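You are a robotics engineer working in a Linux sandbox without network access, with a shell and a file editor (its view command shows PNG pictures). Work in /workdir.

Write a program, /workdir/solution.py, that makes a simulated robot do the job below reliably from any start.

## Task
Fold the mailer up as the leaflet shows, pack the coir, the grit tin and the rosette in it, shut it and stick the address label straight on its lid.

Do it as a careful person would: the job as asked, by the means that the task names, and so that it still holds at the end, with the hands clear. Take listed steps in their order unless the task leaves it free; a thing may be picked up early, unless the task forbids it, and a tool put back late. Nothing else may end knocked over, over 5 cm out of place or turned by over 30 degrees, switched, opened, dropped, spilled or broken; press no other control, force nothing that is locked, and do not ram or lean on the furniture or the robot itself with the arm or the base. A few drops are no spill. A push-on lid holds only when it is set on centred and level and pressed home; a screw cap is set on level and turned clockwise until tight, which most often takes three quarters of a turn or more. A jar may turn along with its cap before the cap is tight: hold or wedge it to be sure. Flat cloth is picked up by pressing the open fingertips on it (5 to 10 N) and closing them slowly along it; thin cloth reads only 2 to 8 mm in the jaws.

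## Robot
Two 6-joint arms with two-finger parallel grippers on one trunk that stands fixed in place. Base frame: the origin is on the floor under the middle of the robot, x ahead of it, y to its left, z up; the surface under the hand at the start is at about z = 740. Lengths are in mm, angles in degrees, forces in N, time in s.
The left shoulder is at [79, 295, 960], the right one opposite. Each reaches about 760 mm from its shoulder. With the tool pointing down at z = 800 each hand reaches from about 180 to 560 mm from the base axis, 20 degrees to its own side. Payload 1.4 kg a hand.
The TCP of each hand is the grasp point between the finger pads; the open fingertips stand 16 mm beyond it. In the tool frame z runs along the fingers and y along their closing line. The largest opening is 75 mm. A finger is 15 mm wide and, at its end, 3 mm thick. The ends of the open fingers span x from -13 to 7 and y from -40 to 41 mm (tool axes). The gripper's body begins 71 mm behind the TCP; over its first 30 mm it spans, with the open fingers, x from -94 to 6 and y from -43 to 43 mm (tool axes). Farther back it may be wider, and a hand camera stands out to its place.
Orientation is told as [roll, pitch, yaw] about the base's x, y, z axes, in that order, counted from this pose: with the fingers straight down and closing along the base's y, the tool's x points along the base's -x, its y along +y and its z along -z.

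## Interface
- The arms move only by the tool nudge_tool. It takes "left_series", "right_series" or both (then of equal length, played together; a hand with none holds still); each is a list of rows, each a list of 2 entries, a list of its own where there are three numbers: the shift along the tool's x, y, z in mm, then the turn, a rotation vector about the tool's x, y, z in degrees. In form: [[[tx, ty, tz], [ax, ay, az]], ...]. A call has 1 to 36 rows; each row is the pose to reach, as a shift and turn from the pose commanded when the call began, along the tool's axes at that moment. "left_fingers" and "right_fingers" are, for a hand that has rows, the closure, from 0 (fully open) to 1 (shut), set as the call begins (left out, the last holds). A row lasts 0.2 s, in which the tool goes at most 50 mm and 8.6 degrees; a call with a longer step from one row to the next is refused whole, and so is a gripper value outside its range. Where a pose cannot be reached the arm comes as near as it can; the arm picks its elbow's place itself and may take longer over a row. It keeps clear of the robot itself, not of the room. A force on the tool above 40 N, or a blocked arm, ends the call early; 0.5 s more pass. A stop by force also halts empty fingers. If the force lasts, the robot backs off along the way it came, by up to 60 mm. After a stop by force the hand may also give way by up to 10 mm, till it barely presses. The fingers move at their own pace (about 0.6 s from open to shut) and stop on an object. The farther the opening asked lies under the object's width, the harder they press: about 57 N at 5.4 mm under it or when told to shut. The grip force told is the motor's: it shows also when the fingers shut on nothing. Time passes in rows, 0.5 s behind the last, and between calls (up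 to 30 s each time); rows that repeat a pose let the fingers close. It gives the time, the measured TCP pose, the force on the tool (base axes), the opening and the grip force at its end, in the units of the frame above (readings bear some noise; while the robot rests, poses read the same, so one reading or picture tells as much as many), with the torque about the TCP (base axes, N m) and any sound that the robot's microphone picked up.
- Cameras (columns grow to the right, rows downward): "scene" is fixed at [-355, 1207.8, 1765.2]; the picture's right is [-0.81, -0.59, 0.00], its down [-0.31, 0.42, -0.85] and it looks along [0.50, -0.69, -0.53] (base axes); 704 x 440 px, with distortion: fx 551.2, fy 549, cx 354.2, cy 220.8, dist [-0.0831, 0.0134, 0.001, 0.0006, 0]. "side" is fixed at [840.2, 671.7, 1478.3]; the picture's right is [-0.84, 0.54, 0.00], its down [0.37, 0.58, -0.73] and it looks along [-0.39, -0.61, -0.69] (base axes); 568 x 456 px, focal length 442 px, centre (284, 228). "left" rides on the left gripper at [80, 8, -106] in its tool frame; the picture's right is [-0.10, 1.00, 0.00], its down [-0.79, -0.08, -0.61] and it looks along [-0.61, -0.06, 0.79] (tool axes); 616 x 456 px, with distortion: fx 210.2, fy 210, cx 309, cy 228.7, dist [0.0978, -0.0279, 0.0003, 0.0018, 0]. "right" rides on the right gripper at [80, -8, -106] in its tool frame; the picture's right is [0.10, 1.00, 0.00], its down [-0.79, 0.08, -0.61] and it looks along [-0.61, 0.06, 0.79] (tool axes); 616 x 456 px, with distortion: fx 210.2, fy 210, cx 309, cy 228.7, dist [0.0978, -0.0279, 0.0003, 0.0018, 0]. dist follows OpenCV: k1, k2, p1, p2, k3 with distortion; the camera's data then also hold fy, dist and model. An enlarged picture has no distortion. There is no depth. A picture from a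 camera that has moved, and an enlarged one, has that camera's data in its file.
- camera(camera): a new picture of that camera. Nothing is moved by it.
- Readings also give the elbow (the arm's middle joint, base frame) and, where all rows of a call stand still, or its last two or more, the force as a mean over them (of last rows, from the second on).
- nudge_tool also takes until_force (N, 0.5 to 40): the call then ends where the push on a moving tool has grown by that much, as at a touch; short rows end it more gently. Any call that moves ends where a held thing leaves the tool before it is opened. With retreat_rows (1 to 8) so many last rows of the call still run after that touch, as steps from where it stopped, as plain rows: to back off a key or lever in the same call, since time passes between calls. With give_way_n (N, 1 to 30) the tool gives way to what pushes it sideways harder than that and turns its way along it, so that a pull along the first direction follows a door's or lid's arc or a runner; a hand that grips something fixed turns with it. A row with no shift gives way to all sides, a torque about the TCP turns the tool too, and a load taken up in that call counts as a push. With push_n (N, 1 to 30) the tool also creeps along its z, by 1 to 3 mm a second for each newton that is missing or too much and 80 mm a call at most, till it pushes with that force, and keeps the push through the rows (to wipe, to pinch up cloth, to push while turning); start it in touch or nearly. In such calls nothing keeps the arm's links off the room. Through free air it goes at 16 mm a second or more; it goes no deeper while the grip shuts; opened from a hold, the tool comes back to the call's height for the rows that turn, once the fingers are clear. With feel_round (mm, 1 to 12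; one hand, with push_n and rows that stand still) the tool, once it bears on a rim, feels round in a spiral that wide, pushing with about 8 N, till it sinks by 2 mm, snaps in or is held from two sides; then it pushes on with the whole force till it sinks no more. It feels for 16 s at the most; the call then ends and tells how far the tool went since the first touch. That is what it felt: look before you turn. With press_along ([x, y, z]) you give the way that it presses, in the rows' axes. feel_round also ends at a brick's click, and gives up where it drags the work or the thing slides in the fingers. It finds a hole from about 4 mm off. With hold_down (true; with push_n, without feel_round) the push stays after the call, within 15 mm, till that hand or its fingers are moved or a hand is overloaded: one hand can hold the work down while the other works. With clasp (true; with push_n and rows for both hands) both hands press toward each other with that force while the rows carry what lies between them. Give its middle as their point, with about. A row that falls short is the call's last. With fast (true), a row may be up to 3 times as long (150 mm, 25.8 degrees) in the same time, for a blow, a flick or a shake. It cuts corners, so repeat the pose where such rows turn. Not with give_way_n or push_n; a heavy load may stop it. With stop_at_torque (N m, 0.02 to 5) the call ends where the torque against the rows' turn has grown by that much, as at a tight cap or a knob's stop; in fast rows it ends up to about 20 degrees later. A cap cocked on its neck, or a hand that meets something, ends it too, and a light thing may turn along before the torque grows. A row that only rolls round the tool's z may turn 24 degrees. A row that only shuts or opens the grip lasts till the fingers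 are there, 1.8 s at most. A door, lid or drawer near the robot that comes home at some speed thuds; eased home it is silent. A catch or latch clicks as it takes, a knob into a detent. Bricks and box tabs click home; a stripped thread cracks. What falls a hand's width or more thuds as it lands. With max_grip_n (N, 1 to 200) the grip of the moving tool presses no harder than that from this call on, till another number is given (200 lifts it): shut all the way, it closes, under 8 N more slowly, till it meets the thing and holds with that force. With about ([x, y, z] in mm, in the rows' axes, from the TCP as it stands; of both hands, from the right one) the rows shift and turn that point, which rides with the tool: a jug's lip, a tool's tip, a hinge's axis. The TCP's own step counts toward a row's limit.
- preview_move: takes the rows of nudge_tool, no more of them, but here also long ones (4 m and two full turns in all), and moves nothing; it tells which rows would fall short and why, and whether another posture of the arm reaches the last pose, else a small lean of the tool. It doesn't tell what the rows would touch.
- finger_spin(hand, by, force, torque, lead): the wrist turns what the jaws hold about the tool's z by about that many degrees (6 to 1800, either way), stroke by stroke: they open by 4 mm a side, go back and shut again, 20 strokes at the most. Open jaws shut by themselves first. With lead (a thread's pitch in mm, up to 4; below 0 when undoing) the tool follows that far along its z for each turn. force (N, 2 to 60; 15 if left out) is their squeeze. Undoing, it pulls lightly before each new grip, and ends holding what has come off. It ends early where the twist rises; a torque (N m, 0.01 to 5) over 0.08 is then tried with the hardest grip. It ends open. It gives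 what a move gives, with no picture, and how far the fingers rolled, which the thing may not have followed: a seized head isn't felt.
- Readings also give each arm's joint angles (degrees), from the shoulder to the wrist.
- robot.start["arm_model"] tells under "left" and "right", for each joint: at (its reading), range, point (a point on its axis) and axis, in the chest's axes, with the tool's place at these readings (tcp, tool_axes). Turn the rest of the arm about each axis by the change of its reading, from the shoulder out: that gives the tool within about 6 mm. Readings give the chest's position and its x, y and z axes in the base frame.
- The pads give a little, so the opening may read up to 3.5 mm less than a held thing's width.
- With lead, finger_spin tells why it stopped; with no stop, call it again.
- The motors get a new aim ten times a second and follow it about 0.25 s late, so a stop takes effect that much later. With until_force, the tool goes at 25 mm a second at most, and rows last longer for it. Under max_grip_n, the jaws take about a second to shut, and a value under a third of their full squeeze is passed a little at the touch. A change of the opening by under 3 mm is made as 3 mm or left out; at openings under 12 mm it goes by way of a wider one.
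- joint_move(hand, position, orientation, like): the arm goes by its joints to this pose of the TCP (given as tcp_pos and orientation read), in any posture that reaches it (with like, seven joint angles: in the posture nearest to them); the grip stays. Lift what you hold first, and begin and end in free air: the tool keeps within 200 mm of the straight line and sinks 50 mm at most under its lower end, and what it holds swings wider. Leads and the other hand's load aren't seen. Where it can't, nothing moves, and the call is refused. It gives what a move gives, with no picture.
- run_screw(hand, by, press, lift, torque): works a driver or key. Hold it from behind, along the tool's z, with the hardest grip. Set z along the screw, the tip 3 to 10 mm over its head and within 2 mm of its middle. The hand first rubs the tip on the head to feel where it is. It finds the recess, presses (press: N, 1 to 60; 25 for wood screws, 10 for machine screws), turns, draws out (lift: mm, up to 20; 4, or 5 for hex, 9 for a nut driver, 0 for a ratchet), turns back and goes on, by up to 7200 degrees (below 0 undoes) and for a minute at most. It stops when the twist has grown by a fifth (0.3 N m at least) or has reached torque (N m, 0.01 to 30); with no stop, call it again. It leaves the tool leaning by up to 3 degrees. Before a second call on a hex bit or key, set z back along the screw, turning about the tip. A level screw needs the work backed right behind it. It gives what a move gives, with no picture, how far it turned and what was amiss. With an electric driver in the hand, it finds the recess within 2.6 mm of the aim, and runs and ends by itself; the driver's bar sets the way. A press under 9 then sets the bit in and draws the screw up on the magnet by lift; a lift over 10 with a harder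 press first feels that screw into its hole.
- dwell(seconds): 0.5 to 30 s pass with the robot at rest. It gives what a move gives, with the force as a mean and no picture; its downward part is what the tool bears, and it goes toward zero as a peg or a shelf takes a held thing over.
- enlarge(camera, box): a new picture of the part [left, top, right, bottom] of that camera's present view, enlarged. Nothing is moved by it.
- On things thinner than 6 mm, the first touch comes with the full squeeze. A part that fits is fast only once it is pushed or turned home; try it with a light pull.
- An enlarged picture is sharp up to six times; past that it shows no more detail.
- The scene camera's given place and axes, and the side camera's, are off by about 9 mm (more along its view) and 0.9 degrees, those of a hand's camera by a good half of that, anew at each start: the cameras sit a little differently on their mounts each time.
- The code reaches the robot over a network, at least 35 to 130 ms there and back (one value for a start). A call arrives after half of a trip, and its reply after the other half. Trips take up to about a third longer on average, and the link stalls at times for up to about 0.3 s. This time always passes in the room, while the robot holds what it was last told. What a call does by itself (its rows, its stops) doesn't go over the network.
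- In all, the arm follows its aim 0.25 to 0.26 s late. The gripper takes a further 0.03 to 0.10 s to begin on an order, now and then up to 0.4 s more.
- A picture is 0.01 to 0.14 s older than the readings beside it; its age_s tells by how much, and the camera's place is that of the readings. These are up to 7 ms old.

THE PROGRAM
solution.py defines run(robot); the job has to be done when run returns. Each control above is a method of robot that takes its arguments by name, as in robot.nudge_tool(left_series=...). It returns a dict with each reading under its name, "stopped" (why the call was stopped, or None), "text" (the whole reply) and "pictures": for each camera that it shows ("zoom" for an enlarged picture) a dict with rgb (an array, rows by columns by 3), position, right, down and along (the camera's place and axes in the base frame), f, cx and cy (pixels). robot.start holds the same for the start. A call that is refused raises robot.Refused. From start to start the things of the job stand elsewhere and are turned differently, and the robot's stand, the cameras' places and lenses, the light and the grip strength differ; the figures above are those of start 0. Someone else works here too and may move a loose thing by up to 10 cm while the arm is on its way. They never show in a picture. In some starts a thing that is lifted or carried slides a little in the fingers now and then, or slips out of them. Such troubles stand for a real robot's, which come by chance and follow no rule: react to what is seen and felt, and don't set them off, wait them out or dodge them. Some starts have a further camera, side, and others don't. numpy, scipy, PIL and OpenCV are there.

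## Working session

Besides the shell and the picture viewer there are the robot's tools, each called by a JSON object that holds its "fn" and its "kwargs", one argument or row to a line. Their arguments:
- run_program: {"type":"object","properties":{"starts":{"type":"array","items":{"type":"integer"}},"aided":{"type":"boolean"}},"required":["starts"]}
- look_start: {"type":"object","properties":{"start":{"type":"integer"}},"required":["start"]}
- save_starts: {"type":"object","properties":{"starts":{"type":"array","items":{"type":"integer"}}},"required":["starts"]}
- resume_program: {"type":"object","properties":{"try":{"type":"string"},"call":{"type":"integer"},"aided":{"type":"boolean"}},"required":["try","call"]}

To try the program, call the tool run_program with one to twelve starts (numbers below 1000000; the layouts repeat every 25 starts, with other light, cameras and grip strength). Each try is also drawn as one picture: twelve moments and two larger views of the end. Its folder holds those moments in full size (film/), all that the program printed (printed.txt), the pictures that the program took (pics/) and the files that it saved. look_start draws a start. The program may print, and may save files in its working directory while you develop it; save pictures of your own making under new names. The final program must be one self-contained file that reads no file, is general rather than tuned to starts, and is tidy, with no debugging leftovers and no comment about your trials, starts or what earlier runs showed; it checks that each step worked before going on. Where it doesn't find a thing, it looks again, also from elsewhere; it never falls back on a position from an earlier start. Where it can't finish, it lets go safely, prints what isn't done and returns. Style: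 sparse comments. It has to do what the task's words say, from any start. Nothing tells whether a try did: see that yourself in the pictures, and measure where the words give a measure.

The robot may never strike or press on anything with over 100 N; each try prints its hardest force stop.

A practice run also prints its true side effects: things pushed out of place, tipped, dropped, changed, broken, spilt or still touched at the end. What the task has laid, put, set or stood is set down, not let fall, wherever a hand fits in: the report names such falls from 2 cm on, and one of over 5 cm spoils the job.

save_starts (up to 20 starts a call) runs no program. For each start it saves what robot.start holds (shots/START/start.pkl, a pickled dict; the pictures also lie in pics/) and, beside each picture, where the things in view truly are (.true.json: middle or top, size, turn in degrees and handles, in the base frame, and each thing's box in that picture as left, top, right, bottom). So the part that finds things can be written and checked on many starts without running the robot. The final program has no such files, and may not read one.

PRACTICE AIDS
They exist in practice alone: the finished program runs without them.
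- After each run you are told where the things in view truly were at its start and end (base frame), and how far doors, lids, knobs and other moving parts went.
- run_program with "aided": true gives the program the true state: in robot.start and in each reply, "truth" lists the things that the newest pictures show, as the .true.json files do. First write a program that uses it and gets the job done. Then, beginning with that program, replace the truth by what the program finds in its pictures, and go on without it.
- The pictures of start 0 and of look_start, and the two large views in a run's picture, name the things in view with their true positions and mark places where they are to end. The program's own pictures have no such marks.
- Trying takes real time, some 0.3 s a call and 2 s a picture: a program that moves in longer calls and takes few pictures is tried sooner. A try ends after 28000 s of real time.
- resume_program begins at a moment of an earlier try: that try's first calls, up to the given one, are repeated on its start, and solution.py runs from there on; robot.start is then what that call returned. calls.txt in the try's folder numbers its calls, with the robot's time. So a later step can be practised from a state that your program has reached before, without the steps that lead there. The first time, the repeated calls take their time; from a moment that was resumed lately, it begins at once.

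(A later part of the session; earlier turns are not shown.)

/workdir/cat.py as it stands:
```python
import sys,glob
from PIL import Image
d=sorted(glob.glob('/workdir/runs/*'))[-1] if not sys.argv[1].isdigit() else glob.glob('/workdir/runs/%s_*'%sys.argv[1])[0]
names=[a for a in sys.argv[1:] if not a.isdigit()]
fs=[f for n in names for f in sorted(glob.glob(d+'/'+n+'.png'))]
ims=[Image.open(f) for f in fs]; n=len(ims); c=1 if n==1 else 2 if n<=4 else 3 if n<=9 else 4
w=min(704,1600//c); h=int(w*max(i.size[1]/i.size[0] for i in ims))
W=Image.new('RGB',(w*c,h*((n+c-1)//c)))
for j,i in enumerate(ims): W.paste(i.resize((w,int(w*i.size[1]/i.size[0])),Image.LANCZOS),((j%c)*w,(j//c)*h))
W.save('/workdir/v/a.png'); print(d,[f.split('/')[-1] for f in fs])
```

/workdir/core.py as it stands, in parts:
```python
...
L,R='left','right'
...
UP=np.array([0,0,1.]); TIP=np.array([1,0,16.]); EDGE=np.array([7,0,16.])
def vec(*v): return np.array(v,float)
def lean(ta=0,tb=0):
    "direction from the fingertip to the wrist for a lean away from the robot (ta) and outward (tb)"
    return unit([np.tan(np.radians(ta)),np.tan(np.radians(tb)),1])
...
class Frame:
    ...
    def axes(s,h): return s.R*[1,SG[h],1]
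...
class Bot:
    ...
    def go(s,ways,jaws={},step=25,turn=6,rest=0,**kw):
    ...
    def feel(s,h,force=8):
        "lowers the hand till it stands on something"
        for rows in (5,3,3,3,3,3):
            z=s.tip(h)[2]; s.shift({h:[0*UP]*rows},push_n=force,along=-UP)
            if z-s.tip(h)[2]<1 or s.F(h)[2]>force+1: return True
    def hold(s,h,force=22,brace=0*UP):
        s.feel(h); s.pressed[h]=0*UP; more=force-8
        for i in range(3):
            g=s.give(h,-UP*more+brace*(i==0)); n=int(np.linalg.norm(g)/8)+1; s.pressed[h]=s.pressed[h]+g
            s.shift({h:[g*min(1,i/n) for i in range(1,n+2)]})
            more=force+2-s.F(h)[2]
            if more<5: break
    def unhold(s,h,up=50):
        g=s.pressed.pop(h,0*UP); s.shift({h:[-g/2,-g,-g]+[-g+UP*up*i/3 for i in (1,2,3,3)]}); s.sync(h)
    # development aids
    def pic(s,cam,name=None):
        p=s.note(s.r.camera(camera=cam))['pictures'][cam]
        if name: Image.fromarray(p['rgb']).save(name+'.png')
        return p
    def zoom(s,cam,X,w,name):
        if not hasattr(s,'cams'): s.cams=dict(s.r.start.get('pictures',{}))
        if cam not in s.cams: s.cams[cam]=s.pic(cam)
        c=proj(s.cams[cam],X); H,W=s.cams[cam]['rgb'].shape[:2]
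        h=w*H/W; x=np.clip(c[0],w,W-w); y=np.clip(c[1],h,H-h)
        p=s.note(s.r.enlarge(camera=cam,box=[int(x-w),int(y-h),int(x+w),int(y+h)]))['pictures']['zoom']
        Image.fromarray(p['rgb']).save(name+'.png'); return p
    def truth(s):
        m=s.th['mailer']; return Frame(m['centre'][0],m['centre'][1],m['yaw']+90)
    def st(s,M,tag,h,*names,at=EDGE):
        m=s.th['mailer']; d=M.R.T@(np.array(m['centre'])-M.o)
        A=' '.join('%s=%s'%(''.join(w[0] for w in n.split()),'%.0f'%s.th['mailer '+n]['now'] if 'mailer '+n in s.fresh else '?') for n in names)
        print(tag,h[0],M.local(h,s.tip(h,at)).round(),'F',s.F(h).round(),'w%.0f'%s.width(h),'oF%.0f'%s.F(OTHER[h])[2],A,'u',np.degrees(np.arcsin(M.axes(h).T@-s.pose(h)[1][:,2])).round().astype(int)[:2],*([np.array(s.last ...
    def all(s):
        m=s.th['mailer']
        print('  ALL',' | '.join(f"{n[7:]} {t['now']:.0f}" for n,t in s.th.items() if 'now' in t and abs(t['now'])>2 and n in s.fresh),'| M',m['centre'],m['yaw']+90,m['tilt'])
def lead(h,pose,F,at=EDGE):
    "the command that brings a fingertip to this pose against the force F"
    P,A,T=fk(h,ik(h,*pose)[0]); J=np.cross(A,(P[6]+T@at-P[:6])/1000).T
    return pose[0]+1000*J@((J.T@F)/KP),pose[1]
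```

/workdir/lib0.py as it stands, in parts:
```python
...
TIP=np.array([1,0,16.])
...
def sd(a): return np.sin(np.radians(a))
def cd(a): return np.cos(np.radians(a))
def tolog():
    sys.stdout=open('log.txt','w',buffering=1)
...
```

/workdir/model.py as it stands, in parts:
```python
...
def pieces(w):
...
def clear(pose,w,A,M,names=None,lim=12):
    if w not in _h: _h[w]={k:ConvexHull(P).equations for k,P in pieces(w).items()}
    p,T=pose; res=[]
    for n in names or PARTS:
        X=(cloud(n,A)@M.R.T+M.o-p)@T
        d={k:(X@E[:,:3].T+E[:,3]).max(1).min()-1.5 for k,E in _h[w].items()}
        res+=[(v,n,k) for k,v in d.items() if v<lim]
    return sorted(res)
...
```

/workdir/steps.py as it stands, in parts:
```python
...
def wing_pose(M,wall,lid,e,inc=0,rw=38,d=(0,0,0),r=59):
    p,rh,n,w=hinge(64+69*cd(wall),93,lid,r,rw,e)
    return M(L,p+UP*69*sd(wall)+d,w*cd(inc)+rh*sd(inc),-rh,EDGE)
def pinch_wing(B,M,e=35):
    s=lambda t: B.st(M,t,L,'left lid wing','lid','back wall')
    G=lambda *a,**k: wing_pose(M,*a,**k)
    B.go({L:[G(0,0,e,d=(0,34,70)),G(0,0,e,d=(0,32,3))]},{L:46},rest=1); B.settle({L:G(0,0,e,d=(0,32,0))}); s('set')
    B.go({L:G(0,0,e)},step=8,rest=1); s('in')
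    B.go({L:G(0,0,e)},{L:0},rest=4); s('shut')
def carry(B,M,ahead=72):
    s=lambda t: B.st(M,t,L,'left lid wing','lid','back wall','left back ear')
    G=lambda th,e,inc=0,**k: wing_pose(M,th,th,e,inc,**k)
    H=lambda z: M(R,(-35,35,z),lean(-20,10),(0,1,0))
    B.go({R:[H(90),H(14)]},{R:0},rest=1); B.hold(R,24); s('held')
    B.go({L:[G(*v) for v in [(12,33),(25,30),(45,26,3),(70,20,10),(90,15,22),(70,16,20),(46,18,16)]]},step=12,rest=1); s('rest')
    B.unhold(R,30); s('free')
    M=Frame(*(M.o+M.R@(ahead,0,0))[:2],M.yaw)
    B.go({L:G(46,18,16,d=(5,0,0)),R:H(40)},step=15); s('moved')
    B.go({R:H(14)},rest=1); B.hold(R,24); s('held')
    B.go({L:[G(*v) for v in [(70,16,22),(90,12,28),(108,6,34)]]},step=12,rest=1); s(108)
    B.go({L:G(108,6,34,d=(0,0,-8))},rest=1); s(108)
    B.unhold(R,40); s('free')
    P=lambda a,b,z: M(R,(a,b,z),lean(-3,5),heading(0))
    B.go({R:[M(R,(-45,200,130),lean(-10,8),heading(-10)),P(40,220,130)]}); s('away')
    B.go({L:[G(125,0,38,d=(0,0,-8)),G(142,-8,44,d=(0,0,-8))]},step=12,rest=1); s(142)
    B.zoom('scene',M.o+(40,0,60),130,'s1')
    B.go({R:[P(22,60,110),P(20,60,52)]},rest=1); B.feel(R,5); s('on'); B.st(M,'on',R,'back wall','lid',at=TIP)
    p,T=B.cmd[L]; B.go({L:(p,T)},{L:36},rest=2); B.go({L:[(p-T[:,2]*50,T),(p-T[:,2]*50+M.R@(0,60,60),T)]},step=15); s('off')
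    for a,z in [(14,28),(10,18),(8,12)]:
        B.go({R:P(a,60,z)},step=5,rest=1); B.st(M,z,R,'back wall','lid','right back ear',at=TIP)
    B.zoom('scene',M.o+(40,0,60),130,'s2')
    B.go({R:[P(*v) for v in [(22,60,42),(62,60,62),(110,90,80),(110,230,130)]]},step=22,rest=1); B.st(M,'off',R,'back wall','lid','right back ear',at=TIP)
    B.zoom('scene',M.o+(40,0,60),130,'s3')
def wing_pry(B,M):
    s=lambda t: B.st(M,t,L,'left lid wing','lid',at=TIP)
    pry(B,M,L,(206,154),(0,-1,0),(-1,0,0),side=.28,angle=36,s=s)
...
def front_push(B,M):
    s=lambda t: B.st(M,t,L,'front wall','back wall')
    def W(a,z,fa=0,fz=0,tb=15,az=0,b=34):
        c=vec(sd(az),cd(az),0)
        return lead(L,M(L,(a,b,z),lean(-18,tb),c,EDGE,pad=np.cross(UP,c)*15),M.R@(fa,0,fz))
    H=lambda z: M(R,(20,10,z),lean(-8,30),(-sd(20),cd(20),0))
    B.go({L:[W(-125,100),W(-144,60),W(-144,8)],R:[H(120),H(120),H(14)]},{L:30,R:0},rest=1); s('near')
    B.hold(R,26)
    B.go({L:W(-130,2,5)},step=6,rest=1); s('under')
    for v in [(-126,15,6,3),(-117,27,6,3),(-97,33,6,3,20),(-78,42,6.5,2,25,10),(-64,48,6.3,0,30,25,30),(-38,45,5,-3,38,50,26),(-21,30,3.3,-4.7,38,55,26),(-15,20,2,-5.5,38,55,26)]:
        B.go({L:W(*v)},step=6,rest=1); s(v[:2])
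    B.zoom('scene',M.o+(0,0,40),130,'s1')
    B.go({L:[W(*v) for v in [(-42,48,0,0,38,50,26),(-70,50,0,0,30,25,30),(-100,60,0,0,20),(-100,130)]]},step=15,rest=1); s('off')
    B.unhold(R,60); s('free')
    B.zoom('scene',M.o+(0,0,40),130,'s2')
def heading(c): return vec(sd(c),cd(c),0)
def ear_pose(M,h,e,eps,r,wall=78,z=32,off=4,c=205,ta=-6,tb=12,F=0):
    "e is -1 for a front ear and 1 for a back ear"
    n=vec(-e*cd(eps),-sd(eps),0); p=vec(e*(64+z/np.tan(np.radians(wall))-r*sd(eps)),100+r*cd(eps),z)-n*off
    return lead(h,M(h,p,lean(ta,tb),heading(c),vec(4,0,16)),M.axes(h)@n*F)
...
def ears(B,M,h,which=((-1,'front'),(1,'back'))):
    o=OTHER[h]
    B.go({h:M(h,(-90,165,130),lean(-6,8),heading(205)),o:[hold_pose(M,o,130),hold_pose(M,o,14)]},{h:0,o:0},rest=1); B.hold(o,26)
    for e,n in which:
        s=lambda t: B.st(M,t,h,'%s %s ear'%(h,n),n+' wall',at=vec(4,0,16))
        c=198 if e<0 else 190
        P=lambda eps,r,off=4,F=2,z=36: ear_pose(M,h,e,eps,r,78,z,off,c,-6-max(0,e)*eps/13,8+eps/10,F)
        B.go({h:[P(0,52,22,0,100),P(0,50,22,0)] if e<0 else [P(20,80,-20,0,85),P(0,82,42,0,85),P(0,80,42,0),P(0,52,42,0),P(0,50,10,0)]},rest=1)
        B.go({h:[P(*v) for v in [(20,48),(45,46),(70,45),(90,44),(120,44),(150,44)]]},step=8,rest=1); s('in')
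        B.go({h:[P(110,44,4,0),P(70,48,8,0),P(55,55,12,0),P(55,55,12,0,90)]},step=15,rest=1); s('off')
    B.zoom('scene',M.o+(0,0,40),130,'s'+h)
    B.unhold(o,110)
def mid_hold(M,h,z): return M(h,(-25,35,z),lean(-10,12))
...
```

```bash
cd /workdir && python3 - <<'E'
s=open('steps.py').read()
i=s.index("    B.go({L:G(46,18,16,d=(5,0,0))"); j=s.index('def wing_pry')
s=s[:i]+'''    B.go({L:G(46,18,16),R:H(40)},step=15); s('moved')
    B.go({R:H(14)},rest=1); B.hold(R,24); s('held')
    B.go({L:[G(*v) for v in [(70,16,22),(90,10,30),(112,0,32)]]+[G(114,0,32,d=(0,0,-8))]},step=12,rest=1); s(108)
    B.unhold(R,40); s('free')
    P=lambda a,b,z: M(R,(a,b,z),lean(-3,5),heading(0))
    B.go({L:[G(128,-5,32,d=(0,0,-8))],R:[M(R,(-55,200,130),lean(-14,8),heading(-10))]}); s('away')
    B.go({L:G(142,-10,32,d=(0,0,-6)),R:P(40,220,130)},step=22,rest=1); s(142)
    return M
def flatten(B,M0):
    M=B.truth(); s=lambda t: B.st(M0,t,L,'left lid wing','lid','back wall','left back ear'); r=lambda t: B.st(M,t,R,'back wall','lid','right back ear',at=TIP)
    G=lambda wall,lid,e=-10,inc=32,**k: wing_pose(M0,wall,lid,e,inc,**k)
    P=lambda a,b,z: M(R,(a,b,z),lean(-3,5),heading(0))
    B.go({R:[P(20,60,110),P(18,60,56)]},rest=1); B.feel(R,5); s('on'); r('on')
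    for th in (150,158,163,168):
        B.go({L:G(th,140,d=(0,0,-4)),R:P(64+58*cd(th),60,3+58*sd(th))},step=5,rest=1); s(th); r(th)
    B.zoom('scene',M.o+(40,0,60),130,'s1')
    B.go({L:[G(142,140,d=(0,0,-6))],R:[P(20,60,60),P(40,70,110),P(110,230,130)]},rest=1); s('off')
    B.go({L:[G(120,116,-4,d=(0,0,-4)),G(98,90,4)]},step=12,rest=1); s('up')
    p,T=B.cmd[L]; B.go({L:(p,T)},{L:36},rest=2); B.go({L:(p-T[:,2]*45,T)},step=15,rest=1); s('off')
    B.zoom('scene',M.o+(40,0,60),130,'s2')
'''+s[j:]
s=s.replace('ahead=72','ahead=80')
open('steps.py','w').write(s)
E
cat > solution.py <<'E'
import sys; sys.path.insert(0,'/workdir')
from steps import *
def run(robot):
    tolog(); B=Bot(robot); B.pic('scene'); M=B.truth()
    wing_pry(B,M); M=B.truth(); pinch_wing(B,M); M=carry(B,M); flatten(B,M); B.pic('scene'); B.all()
E
```

```text
(no output)
```

{"fn": "resume_program", "kwargs": {
  "try": "042_start15",
  "call": 5,
  "aided": true
}}

```text
start 15: the program ran to its end; ended at 111 s after 51 calls; force stops 1, the hardest at 40 N; side effects: none; picture: runs/075_start15/film.png
truly, at the start (base frame, mm): mailer middle [368.0, 19.0, 741.0], turned -91.0 degrees; coir middle [482.0, 425.0, 760.0], turned -83.0 degrees; mailer inside top [372.0, 19.0, 743.0], turned -91.0 degrees; grit tin middle [398.0, 415.0, 760.0], turned -83.0 degrees; rosette middle [315.0, 407.0, 766.0], turned -83.0 degrees; address label middle [375.0, -320.0, 815.0], turned -100.0 degrees; mailer right front ear middle [269.0, -109.0, 741.0], turned to -0.0 degrees (shut 90.0, open 0.0); mailer front wall middle [269.0, 20.0, 741.0], turned to 0.0 degrees (shut 90.0, open 0.0); mailer right outer wall middle [366.0, -119.0, 741.0], turned to 0.0 degrees (shut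 90.0, open 0.0); mailer right wall top middle [365.0, -157.0, 741.0], turned to 0.0 degrees (shut 90.0, open 0.0); mailer right inner wall middle [365.0, -194.0, 741.0], turned to 0.0 degrees (shut 90.0, open 0.0); mailer left front ear middle [272.0, 149.0, 741.0], turned to -0.0 degrees (shut 90.0, open 0.0); mailer right back ear middle [463.0, -111.0, 741.0], turned to 0.0 degrees (shut 90.0, open 0.0); mailer back wall middle [466.0, 18.0, 741.0], turned to -0.0 degrees (shut 90.0, open 0.0); mailer left outer wall middle [369.0, 157.0, 741.0], turned to 0.0 degrees (shut 90.0, open 0.0); goods board middle [398.0, 415.0, 744.0], turned -83.0 degrees
truly, at the end (base frame, mm): mailer middle [411.0, 5.0, 741.0], turned -84.0 degrees; coir middle [482.0, 425.0, 760.0], turned -83.0 degrees; mailer inside top [415.0, 6.0, 743.0], turned -84.0 degrees; grit tin middle [398.0, 415.0, 760.0], turned -83.0 degrees; rosette middle [315.0, 407.0, 766.0], turned -83.0 degrees; address label middle [375.0, -320.0, 815.0], turned -100.0 degrees; mailer left lid wing middle [487.0, 131.0, 871.0], turned to 0.1 degrees (shut 90.0, open 0.0); mailer right lid wing middle [510.0, -103.0, 871.0], turned to 0.5 degrees (shut 90.0, open 0.0); mailer left back ear middle [468.0, 140.0, 774.0], turned to -1.4 degrees (shut 90.0, open 0.0); mailer right back ear middle [494.0, -116.0, 774.0], turned to -0.8 degrees (shut 90.0, open 0.0); mailer right inner wall middle [432.0, -207.0, 742.0], turned to 0.2 degrees (shut 90.0, open 0.0); mailer right wall top middle [428.0, -170.0, 742.0], turned to 0.6 degrees (shut 90.0, open 0.0); label feeder middle [412.0, -327.0, 777.0], turned -100.0 degrees; mailer left inner wall middle [389.0, 217.0, 742.0], turned to 0.7 degrees (shut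 90.0, open 0.0); mailer left wall top middle [393.0, 180.0, 742.0], turned to 0.7 degrees (shut 90.0, open 0.0); mailer left outer wall middle [397.0, 142.0, 742.0], turned to 0.0 degrees (shut 90.0, open 0.0)
truly, parts that move: mailer right front ear turns from 90 (shut) to 0 (open) degrees: -0 at the start, -0 to 1.4 on the way, 1.2 at the end; mailer front wall turns from 90 (shut) to 0 (open) degrees: 0 at the start, 0 to 1.4 on the way, 1.3 at the end; mailer right outer wall turns from 90 (shut) to 0 (open) degrees: 0 at the start, 0 to 1.3 on the way, 0.1 at the end; mailer right wall top turns from 90 (shut) to 0 (open) degrees: 0 at the start, 0 to 0.7 on the way, 0.6 at the end; mailer right inner wall turns from 90 (shut) to 0 (open) degrees: 0 at the start, 0 to 0.2 on the way, 0.2 at the end; mailer left front ear turns from 90 (shut) to 0 (open) degrees: -0 at the start, -0 to 1.3 on the way, 1 at the end; mailer right back ear turns from 90 (shut) to 0 (open) degrees: 0 at the start, -6.7 to 1 on the way, -0.8 at the end; mailer back wall turns from 90 (shut) to 0 (open) degrees: -0 at the start, -0.1 to 138.7 on the way, 138.6 at the end
```

```bash
cd /workdir && ./lg | tail -n +13; python3 cat.py 's*'
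```

```text
held l [191. 121.  27.] F [-2. -1.  0.] w2 oF31 llw=33 l=0 bw=0 lbe=0 u [ 1 56] M 0 -4 1 r-1 t0
rest l [146. 132.  99.] F [-8. -4.  2.] w2 oF22 llw=19 l=4 bw=46 lbe=0 u [-1 64] M 7 -5 1 r-2 t0
free l [145. 132. 102.] F [-6. -2.  1.] w2 oF-4 llw=18 l=2 bw=45 lbe=0 u [-1 65] M 9 -8 3 r0 t1
moved l [150. 130. 101.] F [-8. -2.  1.] w4 oF1 llw=18 l=2 bw=45 lbe=0 u [-1 65] M 22 -8 6 r1 t2
held l [148. 129. 102.] F [-1. -1.  0.] w2 oF29 llw=18 l=-2 bw=50 lbe=0 u [-1 66] M 13 -10 1 r0 t0
108 l [ 16. 137. 110.] F [ 9.  4. -6.] w2 oF29 llw=-0 l=2 bw=113 lbe=0 u [-13  57] M 7 -7 4 r3 t1
free l [ 17. 131. 116.] F [4. 1. 0.] w2 oF-7 llw=-13 l=7 bw=106 lbe=0 u [-13  58] M 24 -29 21 r15 t7
away l [-16. 128.  99.] F [ 4.  1. -1.] w2 oF-2 llw=-5 l=? bw=? lbe=-1 u [-14  59] M -15 -18 3 r3 t1
142 l [-37. 127.  83.] F [0. 1. 4.] w2 oF-1 llw=-9 l=7 bw=? lbe=-1 u [-17  58] M -19 -19 3 r2 t1
on l [-37. 128.  83.] F [ 0.  1. -0.] w2 oF5 llw=-10 l=7 bw=135 lbe=-1 u [-17  58] M -19 -18 2 r1 t1
on r [33. 53. 33.] F [ 1. -0.  5.] w0 oF-0 bw=135 l=7 rbe=-1 u [-6  7] M 0 1 2 r-1 t1
150 l [-40. 127.  80.] F [-5.  2.  2.] w2 oF10 llw=-10 l=5 bw=136 lbe=-2 u [-17  58] M -21 -18 1 r2 t0
150 r [45. 50. 15.] F [ 3.  1. 10.] w0 oF2 bw=136 l=5 rbe=-2 u [-10   7] M -2 1 1 r0 t0
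158 l [-42. 126.  77.] F [-2.  5.  8.] w2 oF12 llw=-9 l=5 bw=138 lbe=-4 u [-17  58] M -22 -20 1 r1 t0
158 r [47. 51. 10.] F [ 2. -3. 12.] w0 oF8 bw=138 l=5 rbe=-4 u [-11   7] M -3 -1 1 r-1 t0
163 l [-42. 125.  74.] F [-6.  7. 11.] w2 oF15 llw=-8 l=5 bw=139 lbe=-5 u [-17  59] M -22 -22 1 r0 t0
163 r [49. 52.  7.] F [ 5. -2. 15.] w0 oF11 bw=139 l=5 rbe=-5 u [-11   6] M -3 -3 1 r-2 t0
  STOP stopped in row 3 (right hand): the force on the tool passed its limit at 40 N (the readings are from after the stop); th
168 l [-42. 122.  73.] F [-0.  0. -0.] w2 oF4 llw=-7 l=6 bw=139 lbe=-7 u [-17  60] M -23 -25 1 r-1 t0
168 r [54. 53.  5.] F [4. 3. 4.] w0 oF-0 bw=139 l=6 rbe=-7 u [-13   6] M -4 -6 1 r-3 t0
off l [-34. 128.  82.] F [ 1. -1. -2.] w2 oF-2 llw=-10 l=7 bw=? lbe=-1 u [-17  58] M -16 -20 3 r1 t1
up l [ 54. 132. 127.] F [-7. -2. -0.] w2 oF-0 llw=-1 l=2 bw=? lbe=-1 u [-4 57] M 5 -16 6 r5 t2
off l [ 49. 171. 146.] F [-0. -0. -3.] w36 oF-0 llw=0 l=? bw=? lbe=-1 u [-4 57] M 5 -16 1 r6 t0
  ALL  | M [411.0, 5.0, 741.0] 6.0 0
56 110.7 s camera
/workdir/runs/075_start15 ['s1.png', 's2.png']
```

```bash
cd /workdir && python3 - <<'E'
s=open('steps.py').read()
s=s.replace("""[(70,16,22),(90,10,30),(112,0,32)]]+[G(114,0,32,d=(0,0,-8))]},step=12,rest=1); s(108)
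    B.unhold(R,40); s('free')""","""[(70,16,22),(90,10,30),(104,0,32)]]+[G(106,0,32,d=(0,0,-10))]},step=12,rest=1); s(106)
    B.unhold(R,M.R@(-12,-10,25)); s('free')""")
s=s.replace("""    B.go({L:[G(128,-5,32,d=(0,0,-8))],R:[M(R,(-55,200,130),lean(-14,8),heading(-10))]}); s('away')
    B.go({L:G(142,-10,32,d=(0,0,-6)),R:P(40,220,130)},step=22,rest=1); s(142)""","""    B.go({R:[M(R,(-55,120,60),lean(-20,10),heading(0)),M(R,(-45,210,130),lean(-14,8),heading(0))]}); s('away')
    B.go({L:[G(125,-5,32,d=(0,0,-10)),G(144,-10,32,d=(0,0,-10))],R:P(40,220,130)},step=16,rest=1); s(142)""")
i=s.index("    B.go({R:[P(20,60,110),P(18,60,56)]}"); j=s.index("    B.zoom('scene',M.o+(40,0,60),130,'s1')")
s=s[:i]+'''    B.go({R:[P(20,50,110),P(20,50,56)]},rest=1); s('on'); r('on')
    for th,f in ((142,3),(150,6),(156,7),(162,7),(167,6)):
        B.go({L:G(th,140,d=(6,0,-6)),R:lead(R,P(64+60*cd(th),50,2+60*sd(th)),M.R@(-f,0,-2*f),TIP)},step=5,rest=1); s(th); r(th)
'''+s[j:]
s=s.replace("B.unhold(R,30)","B.unhold(R,30*UP)").replace("B.unhold(R,60)","B.unhold(R,60*UP)").replace("B.unhold(o,110)","B.unhold(o,110*UP)")
s=s.replace("lean(-3,5),heading(0))\n    B.go({R:[P(20,50","lean(3,5),heading(0))\n    B.go({R:[P(20,50")
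s=s.replace("P(20,60,60),P(40,70,110),P(110,230,130)","P(20,50,60),P(30,70,110),P(90,230,130)")
open('steps.py','w').write(s)
s=open('core.py').read()
s=s.replace("def unhold(s,h,up=50):","def unhold(s,h,up=50*UP):").replace("[-g+UP*up*i/3","[-g+up*i/3")
open('core.py','w').write(s)
E
```

```text
(no output)
```

{"fn": "resume_program", "kwargs": {
  "try": "042_start15",
  "call": 5,
  "aided": true
}}

```text
start 15: the program ran to its end; ended at 105 s after 46 calls; force stops 0; side effects: none; picture: runs/076_start15/film.png
truly, at the start (base frame, mm): mailer middle [368.0, 19.0, 741.0], turned -91.0 degrees; coir middle [482.0, 425.0, 760.0], turned -83.0 degrees; mailer inside top [372.0, 19.0, 743.0], turned -91.0 degrees; grit tin middle [398.0, 415.0, 760.0], turned -83.0 degrees; rosette middle [315.0, 407.0, 766.0], turned -83.0 degrees; address label middle [375.0, -320.0, 815.0], turned -100.0 degrees; mailer right front ear middle [269.0, -109.0, 741.0], turned to -0.0 degrees (shut 90.0, open 0.0); mailer front wall middle [269.0, 20.0, 741.0], turned to 0.0 degrees (shut 90.0, open 0.0); mailer right outer wall middle [366.0, -119.0, 741.0], turned to 0.0 degrees (shut 90.0, open 0.0); mailer right wall top middle [365.0, -157.0, 741.0], turned to 0.0 degrees (shut 90.0, open 0.0); mailer right inner wall middle [365.0, -194.0, 741.0], turned to 0.0 degrees (shut 90.0, open 0.0); mailer left front ear middle [272.0, 149.0, 741.0], turned to -0.0 degrees (shut 90.0, open 0.0); mailer right back ear middle [463.0, -111.0, 741.0], turned to 0.0 degrees (shut 90.0, open 0.0); mailer back wall middle [466.0, 18.0, 741.0], turned to -0.0 degrees (shut 90.0, open 0.0); mailer left outer wall middle [369.0, 157.0, 741.0], turned to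 0.0 degrees (shut 90.0, open 0.0); goods board middle [398.0, 415.0, 744.0], turned -83.0 degrees
truly, at the end (base frame, mm): mailer middle [405.0, 7.0, 741.0], turned -89.0 degrees; coir middle [482.0, 425.0, 760.0], turned -83.0 degrees; mailer inside top [409.0, 7.0, 743.0], turned -89.0 degrees; grit tin middle [398.0, 415.0, 760.0], turned -83.0 degrees; rosette middle [315.0, 407.0, 766.0], turned -83.0 degrees; address label middle [375.0, -320.0, 815.0], turned -100.0 degrees; mailer left lid wing middle [468.0, 126.0, 874.0], turned to 3.2 degrees (shut 90.0, open 0.0); mailer right lid wing middle [474.0, -109.0, 874.0], turned to 0.4 degrees (shut 90.0, open 0.0); label feeder middle [412.0, -327.0, 777.0], turned -100.0 degrees; mailer left back ear middle [479.0, 135.0, 774.0], turned to -24.3 degrees (shut 90.0, open 0.0); mailer right inner wall middle [410.0, -206.0, 743.0], turned to 0.0 degrees (shut 90.0, open 0.0); mailer right back ear middle [484.0, -117.0, 774.0], turned to -24.3 degrees (shut 90.0, open 0.0); mailer right wall top middle [409.0, -169.0, 742.0], turned to 0.5 degrees (shut 90.0, open 0.0); mailer left inner wall middle [401.0, 220.0, 742.0], turned to -0.1 degrees (shut 90.0, open 0.0); mailer left wall top middle [402.0, 183.0, 742.0], turned to 0.3 degrees (shut 90.0, open 0.0); mailer right outer wall middle [408.0, -131.0, 742.0], turned to 0.4 degrees (shut 90.0, open 0.0)
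truly, parts that move: mailer right front ear turns from 90 (shut) to 0 (open) degrees: -0 at the start, -0 to 1.4 on the way, 1.2 at the end; mailer front wall turns from 90 (shut) to 0 (open) degrees: 0 at the start, 0 to 1.4 on the way, 1.4 at the end; mailer right outer wall turns from 90 (shut) to 0 (open) degrees: 0 at the start, 0 to 1.6 on the way, 0.4 at the end; mailer right wall top turns from 90 (shut) to 0 (open) degrees: 0 at the start, 0 to 0.6 on the way, 0.5 at the end; mailer right inner wall turns from 90 (shut) to 0 (open) degrees: 0 at the start, 0 to 0 on the way, 0 at the end; mailer left front ear turns from 90 (shut) to 0 (open) degrees: -0 at the start, -0 to 0.1 on the way, 0.1 at the end; mailer right back ear turns from 90 (shut) to 0 (open) degrees: 0 at the start, -48.6 to 1 on the way, -24.3 at the end; mailer back wall turns from 90 (shut) to 0 (open) degrees: -0 at the start, -0.1 to 154.6 on the way, 154.6 at the end
```

```bash
cd /workdir && ./lg | tail -n +17; python3 cat.py 's*'
```

```text
held l [147. 128. 102.] F [-2. -0.  0.] w2 oF29 llw=18 l=-3 bw=50 lbe=0 u [-1 66] M 12 -10 1 r0 t0
106 l [ 36. 133. 115.] F [ 9.  3. -4.] w2 oF29 llw=2 l=1 bw=108 lbe=0 u [-9 57] M 10 -10 4 r0 t1
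free l [ 32. 131. 116.] F [ 5.  2. -2.] w2 oF-4 llw=-1 l=5 bw=101 lbe=0 u [-8 58] M 1 -15 3 r2 t1
away l [ 32. 131. 116.] F [ 5.  1. -2.] w2 oF-3 llw=-1 l=5 bw=? lbe=0 u [-8 58] M 1 -16 3 r2 t1
142 l [-40. 125.  77.] F [-0.  1.  4.] w2 oF-1 llw=-7 l=9 bw=? lbe=-1 u [-18  59] M -26 -22 2 r-1 t0
on l [-40. 125.  78.] F [-0.  2.  4.] w2 oF3 llw=-8 l=9 bw=135 lbe=-1 u [-18  58] M -26 -22 2 r-2 t1
on r [19. 52. 58.] F [-2. -1.  3.] w0 oF4 bw=135 l=9 rbe=-1 u [3 5] M 0 0 2 r-1 t1
142 l [-35. 127.  79.] F [-1. -4. -7.] w2 oF14 llw=-8 l=-2 bw=140 lbe=-6 u [-16  58] M -22 -21 2 r-1 t0
142 r [14. 52. 44.] F [ 5.  1. 14.] w0 oF-7 bw=140 l=-2 rbe=-6 u [1 5] M 4 1 2 r0 t0
150 l [-40. 127.  74.] F [-1.  2.  4.] w2 oF21 llw=-9 l=-6 bw=144 lbe=-16 u [-15  58] M -23 -21 1 r-1 t0
150 r [ 8. 52. 38.] F [ 5.  0. 21.] w0 oF4 bw=144 l=-6 rbe=-16 u [-1  4] M 3 1 1 r0 t0
156 l [-43. 126.  69.] F [-4.  4.  7.] w2 oF25 llw=-9 l=-8 bw=148 lbe=-24 u [-16  58] M -23 -21 1 r-1 t0
156 r [ 5. 53. 34.] F [ 5.  0. 25.] w0 oF7 bw=148 l=-8 rbe=-24 u [-2  4] M 3 1 1 r0 t0
162 l [-43. 126.  65.] F [-6.  5.  9.] w2 oF28 llw=-8 l=-10 bw=150 lbe=-32 u [-16  58] M -22 -22 1 r-2 t0
162 r [ 4. 53. 30.] F [ 5. -0. 28.] w0 oF9 bw=150 l=-10 rbe=-32 u [-2  4] M 4 0 1 r-1 t0
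167 l [-44. 126.  61.] F [-6.  8.  7.] w2 oF29 llw=-8 l=-12 bw=153 lbe=-43 u [-16  59] M -21 -22 1 r-2 t0
167 r [ 3. 54. 26.] F [ 2. -1. 29.] w0 oF7 bw=153 l=-12 rbe=-43 u [-2  3] M 5 0 1 r-1 t0
off l [-33. 129.  85.] F [ 0. -1. -4.] w2 oF-2 llw=-8 l=3 bw=? lbe=-24 u [-17  57] M -18 -18 6 r-1 t2
up l [ 57. 133. 129.] F [-8. -1.  0.] w2 oF-2 llw=3 l=0 bw=? lbe=-24 u [-3 57] M 1 -13 7 r1 t3
off l [ 54. 170. 154.] F [-8. -3. -0.] w36 oF-1 llw=3 l=? bw=? lbe=-24 u [-3 57] M -1 -14 1 r1 t0
  ALL right back ear -24 | left back ear -24 | left lid wing 3 | M [405.0, 7.0, 741.0] 1.0 0
51 105.2 s camera
/workdir/runs/076_start15 ['s1.png', 's2.png']
```

```bash
cd /workdir && cat > t1.py <<'E'
from model import *
from steps import *
import itertools
M=Frame(405,20,0)
def score(h,eps,r,off,c,ta,tb,z=36):
    pose=ear_pose(M,h,1,eps,r,90,z,off,c,ta,tb)
    A=dict(back=90,front=90,beL=max(eps,-30),beR=-24,feL=70,inner=12)
    cl=clear(pose,0,A,M,names=['back','lid','tuck','wingL','outerL','innerL','feL'],lim=40)
    ce=[v for v,n,k in clear(pose,0,A,M,names=['beL'],lim=40) if not k.startswith('tip')]
    X=np.concatenate(list(pieces(0).values()))@pose[1].T+pose[0]; Y=(X-M.o)@M.axes(h)
    return min([40]+[v for v,_,_ in cl]),min(ce+[40]),ik(h,*pose)[1],Y[Y[:,2]<85][:,1].max(),cl[0][1:] if cl else ''
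for eps,r,off in [(-30,50,22),(0,50,4),(30,47,4),(60,45,4),(90,44,4),(120,44,4),(150,44,4)]:
    res=[]
    for c,ta,tb in itertools.product((180,195,210,225,240),(-25,-15,-5,5),(10,20,30,40)):
        a,e,m,bb,w=score(L,eps,r,off,c,ta,tb); res.append((round(min(a,e+12,m*2)),c,ta,tb,round(a),round(e),round(m),round(bb)))
    res.sort(reverse=True); print(eps,res[:6])
E
python3 t1.py
```

```text
-30 [(18, 180, 5, 40, 21, 6, 29, 320), (18, 180, 5, 30, 19, 6, 26, 271), (13, 240, -15, 40, 19, 1, 48, 267), (12, 240, -15, 30, 18, 0, 51, 249), (11, 225, -15, 40, 11, -1, 49, 275), (11, 225, -15, 30, 11, 0, 54, 259)]
0 [(16, 240, 5, 40, 22, 4, 30, 274), (16, 240, 5, 30, 21, 4, 30, 271), (16, 240, 5, 20, 18, 4, 29, 255), (16, 240, -5, 40, 18, 4, 48, 280), (16, 225, 5, 40, 20, 4, 33, 287), (16, 225, -5, 40, 22, 4, 48, 290)]
30 [(17, 210, 5, 40, 17, 5, 43, 326), (17, 210, 5, 30, 17, 5, 42, 287), (16, 210, -5, 40, 18, 4, 48, 290), (16, 195, -5, 40, 16, 4, 48, 333), (16, 195, -5, 30, 20, 4, 44, 288), (15, 225, -15, 40, 15, 3, 49, 286)]
60 [(17, 225, -25, 40, 18, 5, 51, 271), (17, 210, -25, 40, 17, 7, 50, 275), (16, 210, -25, 30, 19, 4, 47, 270), (15, 195, -25, 30, 16, 3, 37, 270), (14, 210, -25, 20, 15, 2, 46, 254), (14, 195, -25, 20, 14, 2, 33, 253)]
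90 [(11, 195, -15, 20, 11, 5, 31, 232), (11, 180, -15, 20, 11, 6, 16, 226), (11, 180, -15, 10, 11, 3, 12, 217), (10, 195, -15, 30, 10, 7, 35, 249), (10, 180, -15, 30, 10, 9, 20, 242), (9, 195, -15, 10, 9, 2, 26, 219)]
120 [(13, 180, -15, 10, 13, 2, 8, 194), (11, 195, -25, 20, 11, 5, 26, 209), (11, 195, -25, 10, 11, 3, 22, 200), (11, 180, -15, 20, 11, 4, 12, 204), (9, 180, -15, 30, 9, 8, 16, 220), (8, 195, -25, 30, 8, 7, 30, 225)]
150 [(10, 180, -25, 10, 10, 5, 6, 177), (7, 180, -25, 20, 7, 6, 10, 192), (5, 180, -25, 30, 5, 7, 13, 201), (4, 180, -25, 40, 4, 9, 16, 249), (0, 180, -15, 10, 0, 2, 7, 177), (-2, 180, -15, 20, -2, 4, 10, 186)]
```

```bash
cd /workdir && cat > t1.py <<'E'
from model import *
from steps import *
for x0,y0 in [(410,20),(410,-40),(410,70),(330,20)]:
  M=Frame(x0,y0,0); print(x0,y0)
  for wall,lid in [(100,70),(100,50),(100,35),(100,20)]:
    best=sorted([(round(ik(L,*wing_pose(M,wall,lid,e,inc))[1]),e,inc) for e in (0,10,20,30) for inc in range(0,50,8)],reverse=True)
    print(wall,lid,best[:4],[round(ik(L,*wing_pose(M,wall,lid,16,inc))[1]) for inc in (10,20,30,40)],ik(L,*wing_pose(M,wall,lid,16,22))[0].round())
E
python3 t1.py
```

```text
410 20
100 70 [(49, 30, 40), (43, 30, 32), (38, 30, 24), (37, 30, 48)] [16, 24, 32, 31] [  1.  34.  97.  33.  27. -51.]
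100 50 [(36, 30, 24), (32, 30, 16), (29, 30, 8), (28, 30, 0)] [16, 23, 6, -17] [  1.  55.  63.  66.  27. -51.]
100 35 [(31, 30, 16), (29, 30, 8), (28, 30, 0), (19, 20, 8)] [17, -10, -21, -32] [  1.  83.  14. 102.  27. -51.]
100 20 [(28, 30, 0), (23, 30, 8), (17, 20, 0), (12, 20, 8)] [-8, -23, -41, -56] [  1.  88.  14. 113.  27. -51.]
410 -40
100 70 [(51, 30, 40), (47, 30, 32), (44, 20, 40), (43, 30, 24)] [21, 27, 34, 39] [  9.  33. 101.  16.  30. -35.]
100 50 [(39, 30, 24), (36, 30, 16), (35, 30, 8), (35, 30, 0)] [19, 24, 14, -9] [  8.  51.  70.  49.  27. -35.]
100 35 [(33, 30, 16), (33, 30, 0), (32, 30, 8), (24, 20, 16)] [18, 7, -15, -33] [  7.  75.  29.  82.  25. -36.]
100 20 [(31, 30, 0), (28, 30, 8), (20, 20, 8), (20, 20, 0)] [11, -18, -40, -57] [  7.  87.  14. 102.  24. -38.]
410 70
100 70 [(42, 30, 40), (40, 30, 32), (35, 20, 32), (34, 30, 24)] [13, 22, 31, 23] [ -6.  38.  90.  50.  26. -66.]
100 50 [(33, 30, 24), (30, 30, 16), (26, 30, 8), (23, 20, 16)] [16, 9, -6, -22] [ -5.  60.  54.  82.  28. -64.]
100 35 [(27, 30, 8), (24, 30, 16), (24, 30, 0), (19, 20, 8)] [4, -22, -28, -34] [ -5.  84.  14. 111.  29. -62.]
100 20 [(26, 30, 0), (17, 20, 0), (15, 30, 8), (-5, 20, 8)] [-20, -30, -44, -56] [ -5.  89.  14. 120.  30. -60.]
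330 20
100 70 [(49, 30, 40), (47, 30, 48), (44, 30, 32), (43, 20, 40)] [15, 24, 32, 41] [  1.  19. 120.  24.  27. -50.]
100 50 [(41, 30, 32), (37, 30, 24), (33, 30, 16), (29, 30, 40)] [16, 23, 25, 13] [  1.  37.  96.  51.  27. -51.]
100 35 [(34, 30, 24), (32, 30, 16), (29, 30, 8), (28, 30, 0)] [17, 20, 3, -13] [  1.  52.  75.  72.  27. -51.]
100 20 [(29, 30, 16), (29, 30, 8), (28, 30, 0), (20, 20, 8)] [17, -2, -31, -37] [  1.  70.  50.  94.  27. -51.]
```

```bash
cd /workdir && python3 - <<'E'
s=open('steps.py').read()
i=s.index('def carry'); j=s.index('def wing_pry')
s=s[:i]+'''def wing_way(M,wall,lid,e,inc,f=0,d=(0,0,0)):
    return lead(L,wing_pose(M,wall,lid,e,inc,d=M.R@vec(*d)),f*M.R@(-sd(wall),0,cd(wall)))
def carry(B,M,ahead=78):
    s=lambda t: B.st(M,t,L,'left lid wing','lid','back wall','left back ear')
    G=lambda *a,**k: wing_way(M,*a,**k)
    H=lambda z: M(R,(-35,35,z),lean(-20,10),(0,1,0))
    B.go({R:[H(90),H(14)]},{R:0},rest=1); B.hold(R,24); s('held')
    for w in [[(12,12,33,0,2),(35,35,30,0,3)],[(55,35,30,2,7)],[(80,32,30,6,8)],[(102,28,30,8,8)],[(75,30,30,6),(50,24,30,2)]]:
        B.go({L:[G(*v) for v in w]},step=10,rest=1); s(w[-1][:2])
    B.unhold(R,30*UP); s('free')
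    M=Frame(*(M.o+M.R@(ahead,0,0))[:2],M.yaw)
    B.go({L:G(50,24,30,2),R:H(40)},step=15); s('moved')
    B.go({R:H(14)},rest=1); B.hold(R,24); s('held')
    B.go({L:[G(*v) for v in [(70,50,26,12,1),(90,75,18,24,2),(114,100,6,32,3,(0,0,-4))]]},step=12,rest=1); s(114)
    B.unhold(R,M.R@(-12,-10,25)); s('free')
    P=lambda a,b,z: M(R,(a,b,z),lean(-3,5),heading(0))
    B.go({R:[M(R,(-55,120,60),lean(-20,10),heading(0)),M(R,(-45,210,130),lean(-14,8),heading(0))]}); s('away')
    B.go({L:[G(128,118,-4,32,3,(0,0,-5)),G(142,138,-10,32,3,(0,0,-5))],R:P(40,220,130)},step=16,rest=1); s(142)
    return M
def flatten(B,M0):
    M=B.truth(); s=lambda t: B.st(M0,t,L,'left lid wing','lid','back wall','left back ear'); r=lambda t: B.st(M,t,R,'back wall','lid','right back ear',at=TIP)
    G=lambda wall,lid,e=-10,inc=32,**k: wing_way(M0,wall,lid,e,inc,**k)
    P=lambda a,b,z: M(R,(a,b,z),lean(3,5),heading(0))
    B.go({R:[P(20,50,110),P(20,50,56)]},rest=1); s('on'); r('on')
    for th,f in ((142,3),(150,6),(156,7),(162,7),(167,6)):
        B.go({L:G(th,136,d=(6,0,-6)),R:lead(R,P(64+60*cd(th),50,2+60*sd(th)),M.R@(-f,0,-2*f),TIP)},step=5,rest=1); s(th); r(th)
    B.zoom('scene',M.o+(40,0,60),130,'s1')
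    B.go({L:[G(142,136,d=(0,0,-6))],R:[P(20,50,60),P(30,70,110),P(90,230,130)]},rest=1); s('off')
    B.go({L:[G(120,105,0,d=(0,0,-4)),G(94,66,14,24)]},step=12,rest=1); s('up')
    p,T=B.cmd[L]; B.go({L:(p,T)},{L:36},rest=2); B.go({L:(p-T[:,2]*45,T)},step=15,rest=1); s('off')
    B.zoom('scene',M.o+(40,0,60),130,'s2')
'''+s[j:]
open('steps.py','w').write(s)
E
```

```text
(no output)
```

{"fn": "resume_program", "kwargs": {
  "try": "042_start15",
  "call": 5,
  "aided": true
}}

```text
start 15: the program ran to its end; ended at 112 s after 51 calls; force stops 0; side effects: none; picture: runs/077_start15/film.png
truly, at the start (base frame, mm): mailer middle [368.0, 19.0, 741.0], turned -91.0 degrees; coir middle [482.0, 425.0, 760.0], turned -83.0 degrees; mailer inside top [372.0, 19.0, 743.0], turned -91.0 degrees; grit tin middle [398.0, 415.0, 760.0], turned -83.0 degrees; rosette middle [315.0, 407.0, 766.0], turned -83.0 degrees; address label middle [375.0, -320.0, 815.0], turned -100.0 degrees; mailer right front ear middle [269.0, -109.0, 741.0], turned to -0.0 degrees (shut 90.0, open 0.0); mailer front wall middle [269.0, 20.0, 741.0], turned to 0.0 degrees (shut 90.0, open 0.0); mailer right outer wall middle [366.0, -119.0, 741.0], turned to 0.0 degrees (shut 90.0, open 0.0); mailer right wall top middle [365.0, -157.0, 741.0], turned to 0.0 degrees (shut 90.0, open 0.0); mailer right inner wall middle [365.0, -194.0, 741.0], turned to 0.0 degrees (shut 90.0, open 0.0); mailer left front ear middle [272.0, 149.0, 741.0], turned to -0.0 degrees (shut 90.0, open 0.0); mailer right back ear middle [463.0, -111.0, 741.0], turned to 0.0 degrees (shut 90.0, open 0.0); mailer back wall middle [466.0, 18.0, 741.0], turned to -0.0 degrees (shut 90.0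, open 0.0); mailer left outer wall middle [369.0, 157.0, 741.0], turned to 0.0 degrees (shut 90.0, open 0.0); goods board middle [398.0, 415.0, 744.0], turned -83.0 degrees
truly, at the end (base frame, mm): mailer middle [428.0, -17.0, 742.0], turned -72.0 degrees; coir middle [482.0, 425.0, 760.0], turned -83.0 degrees; mailer inside top [431.0, -16.0, 744.0], turned -72.0 degrees; grit tin middle [398.0, 415.0, 760.0], turned -83.0 degrees; rosette middle [315.0, 407.0, 766.0], turned -83.0 degrees; address label middle [375.0, -320.0, 815.0], turned -100.0 degrees; mailer left lid wing middle [492.0, 128.0, 868.0], turned to 0.2 degrees (shut 90.0, open 0.0); mailer right inner wall middle [494.0, -219.0, 743.0], turned to 0.7 degrees (shut 90.0, open 0.0); label feeder middle [412.0, -327.0, 777.0], turned -100.0 degrees; mailer right wall top middle [483.0, -184.0, 742.0], turned to 0.7 degrees (shut 90.0, open 0.0); mailer left back ear middle [468.0, 129.0, 772.0], turned to -24.2 degrees (shut 90.0, open 0.0); mailer right outer wall middle [471.0, -148.0, 742.0], turned to -0.0 degrees (shut 90.0, open 0.0); mailer right lid wing middle [565.0, -96.0, 868.0], turned to 0.4 degrees (shut 90.0, open 0.0); mailer right front ear middle [376.0, -170.0, 742.0], turned to 1.2 degrees (shut 90.0, open 0.0); mailer right back ear middle [547.0, -110.0, 772.0], turned to -24.3 degrees (shut 90.0, open 0.0); mailer lid middle [528.0, 16.0, 868.0], turned to -5.8 degrees (shut 90.0, open 0.0)
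truly, parts that move: mailer right front ear turns from 90 (shut) to 0 (open) degrees: -0 at the start, -0 to 3 on the way, 1.2 at the end; mailer front wall turns from 90 (shut) to 0 (open) degrees: 0 at the start, 0 to 6.3 on the way, 1.4 at the end; mailer right outer wall turns from 90 (shut) to 0 (open) degrees: 0 at the start, 0 to 3.3 on the way, -0 at the end; mailer right wall top turns from 90 (shut) to 0 (open) degrees: 0 at the start, 0 to 0.9 on the way, 0.7 at the end; mailer right inner wall turns from 90 (shut) to 0 (open) degrees: 0 at the start, 0 to 0.7 on the way, 0.7 at the end; mailer left front ear turns from 90 (shut) to 0 (open) degrees: -0 at the start, -0 to 0.5 on the way, 0.5 at the end; mailer right back ear turns from 90 (shut) to 0 (open) degrees: 0 at the start, -48.6 to 0.8 on the way, -24.3 at the end; mailer back wall turns from 90 (shut) to 0 (open) degrees: -0 at the start, -0.1 to 154.6 on the way, 154.6 at the end
```

```bash
cd /workdir && ./lg | tail -n +13; python3 cat.py 's*'
```

```text
held l [191. 121.  27.] F [-2. -1.  0.] w2 oF31 llw=33 l=0 bw=0 lbe=0 u [ 1 56] M 0 -4 1 r-1 t0
(35, 35) l [156. 125.  89.] F [ 8. -1. -6.] w2 oF30 llw=33 l=-1 bw=35 lbe=0 u [-17  58] M 0 -4 1 r-1 t0
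(55, 35) l [140. 123. 109.] F [  9.  -1. -10.] w2 oF29 llw=34 l=-11 bw=48 lbe=0 u [-17  57] M 1 -5 4 r-1 t2
(80, 32) l [122. 127. 113.] F [  4.  -1. -10.] w2 oF29 llw=34 l=-14 bw=54 lbe=0 u [-13  56] M -2 -3 3 r0 t1
(102, 28) l [115. 131. 110.] F [10. -1.  1.] w2 oF30 llw=32 l=-14 bw=57 lbe=0 u [-11  56] M -3 -2 1 r1 t0
(50, 24) l [153. 134.  84.] F [-5.  1.  0.] w2 oF29 llw=32 l=-2 bw=32 lbe=0 u [-9 56] M -3 -2 1 r1 t0
free l [155. 127.  94.] F [-5. -1.  0.] w2 oF-4 llw=24 l=-1 bw=28 lbe=0 u [-9 59] M 5 -20 12 r6 t4
moved l [159. 126.  96.] F [-12.  -2.   2.] w2 oF1 llw=24 l=-0 bw=27 lbe=0 u [-10  59] M 11 -19 13 r6 t4
held l [160. 126.  95.] F [-7. -2. -1.] w2 oF23 llw=28 l=-7 bw=31 lbe=0 u [-10  59] M 14 -20 7 r5 t5
114 l [ 26. 130. 121.] F [10.  2. -3.] w2 oF24 llw=2 l=-2 bw=102 lbe=0 u [-11  58] M 11 -18 7 r6 t5
free l [ 18. 131. 118.] F [ 6.  2. -1.] w2 oF-4 llw=-2 l=5 bw=95 lbe=0 u [-10  58] M -6 -21 3 r9 t1
away l [ 18. 131. 118.] F [ 5.  1. -2.] w2 oF-3 llw=-2 l=5 bw=? lbe=0 u [-10  58] M -7 -21 3 r9 t1
142 l [-42. 126.  84.] F [-0.  1.  4.] w2 oF-1 llw=-8 l=7 bw=? lbe=0 u [-15  59] M -33 -21 1 r-1 t0
on l [-41. 126.  84.] F [0. 1. 4.] w2 oF2 llw=-8 l=7 bw=131 lbe=0 u [-15  59] M -32 -21 1 r-1 t0
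on r [18. 52. 59.] F [-2. -1.  2.] w0 oF4 bw=131 l=7 rbe=0 u [3 5] M 1 0 1 r0 t0
142 l [-36. 126.  83.] F [-8.  1.  0.] w2 oF16 llw=-9 l=-6 bw=140 lbe=-6 u [-13  59] M -28 -22 3 r-2 t1
142 r [15. 52. 45.] F [ 6.  1. 16.] w0 oF0 bw=140 l=-6 rbe=-6 u [1 4] M 5 -1 3 r-1 t1
150 l [-41. 126.  76.] F [-7.  3.  1.] w2 oF21 llw=-9 l=-10 bw=144 lbe=-16 u [-13  59] M -28 -22 1 r-2 t0
150 r [ 8. 53. 38.] F [ 5. -0. 21.] w0 oF1 bw=144 l=-10 rbe=-16 u [-1  4] M 5 -1 1 r-1 t0
156 l [-42. 126.  72.] F [-7.  4.  8.] w2 oF26 llw=-9 l=-13 bw=148 lbe=-24 u [-13  59] M -27 -22 1 r-2 t0
156 r [ 6. 53. 34.] F [ 5. -2. 26.] w0 oF8 bw=148 l=-13 rbe=-24 u [-2  4] M 6 -1 1 r-1 t0
162 l [-43. 125.  68.] F [-7.  6. 10.] w2 oF28 llw=-8 l=-15 bw=150 lbe=-32 u [-13  59] M -26 -23 1 r-3 t0
162 r [ 4. 54. 30.] F [ 4. -1. 28.] w0 oF10 bw=150 l=-15 rbe=-32 u [-3  3] M 7 -2 1 r-2 t0
167 l [-43. 125.  63.] F [-3.  5.  2.] w2 oF28 llw=-7 l=-17 bw=154 lbe=-46 u [-13  59] M -25 -24 1 r-3 t0
167 r [ 3. 56. 25.] F [ 2. -1. 28.] w0 oF2 bw=154 l=-17 rbe=-46 u [-2  3] M 8 -3 1 r-2 t0
off l [-29. 129.  87.] F [-1. -1. -4.] w2 oF-2 llw=-7 l=-1 bw=? lbe=-25 u [-15  58] M -20 -18 5 r-2 t2
up l [ 78. 133. 127.] F [-7. -2. -0.] w2 oF-2 llw=-3 l=-6 bw=? lbe=-25 u [-2 61] M 24 -38 10 r18 t4
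off l [ 76. 171. 150.] F [-8. -4. -0.] w36 oF-1 llw=0 l=-6 bw=? lbe=-24 u [-1 62] M 24 -38 2 r18 t1
  ALL right back ear -24 | left back ear -24 | lid -6 | M [428.0, -17.0, 742.0] 18.0 1
56 111.5 s camera
/workdir/runs/077_start15 ['s1.png', 's2.png']
```

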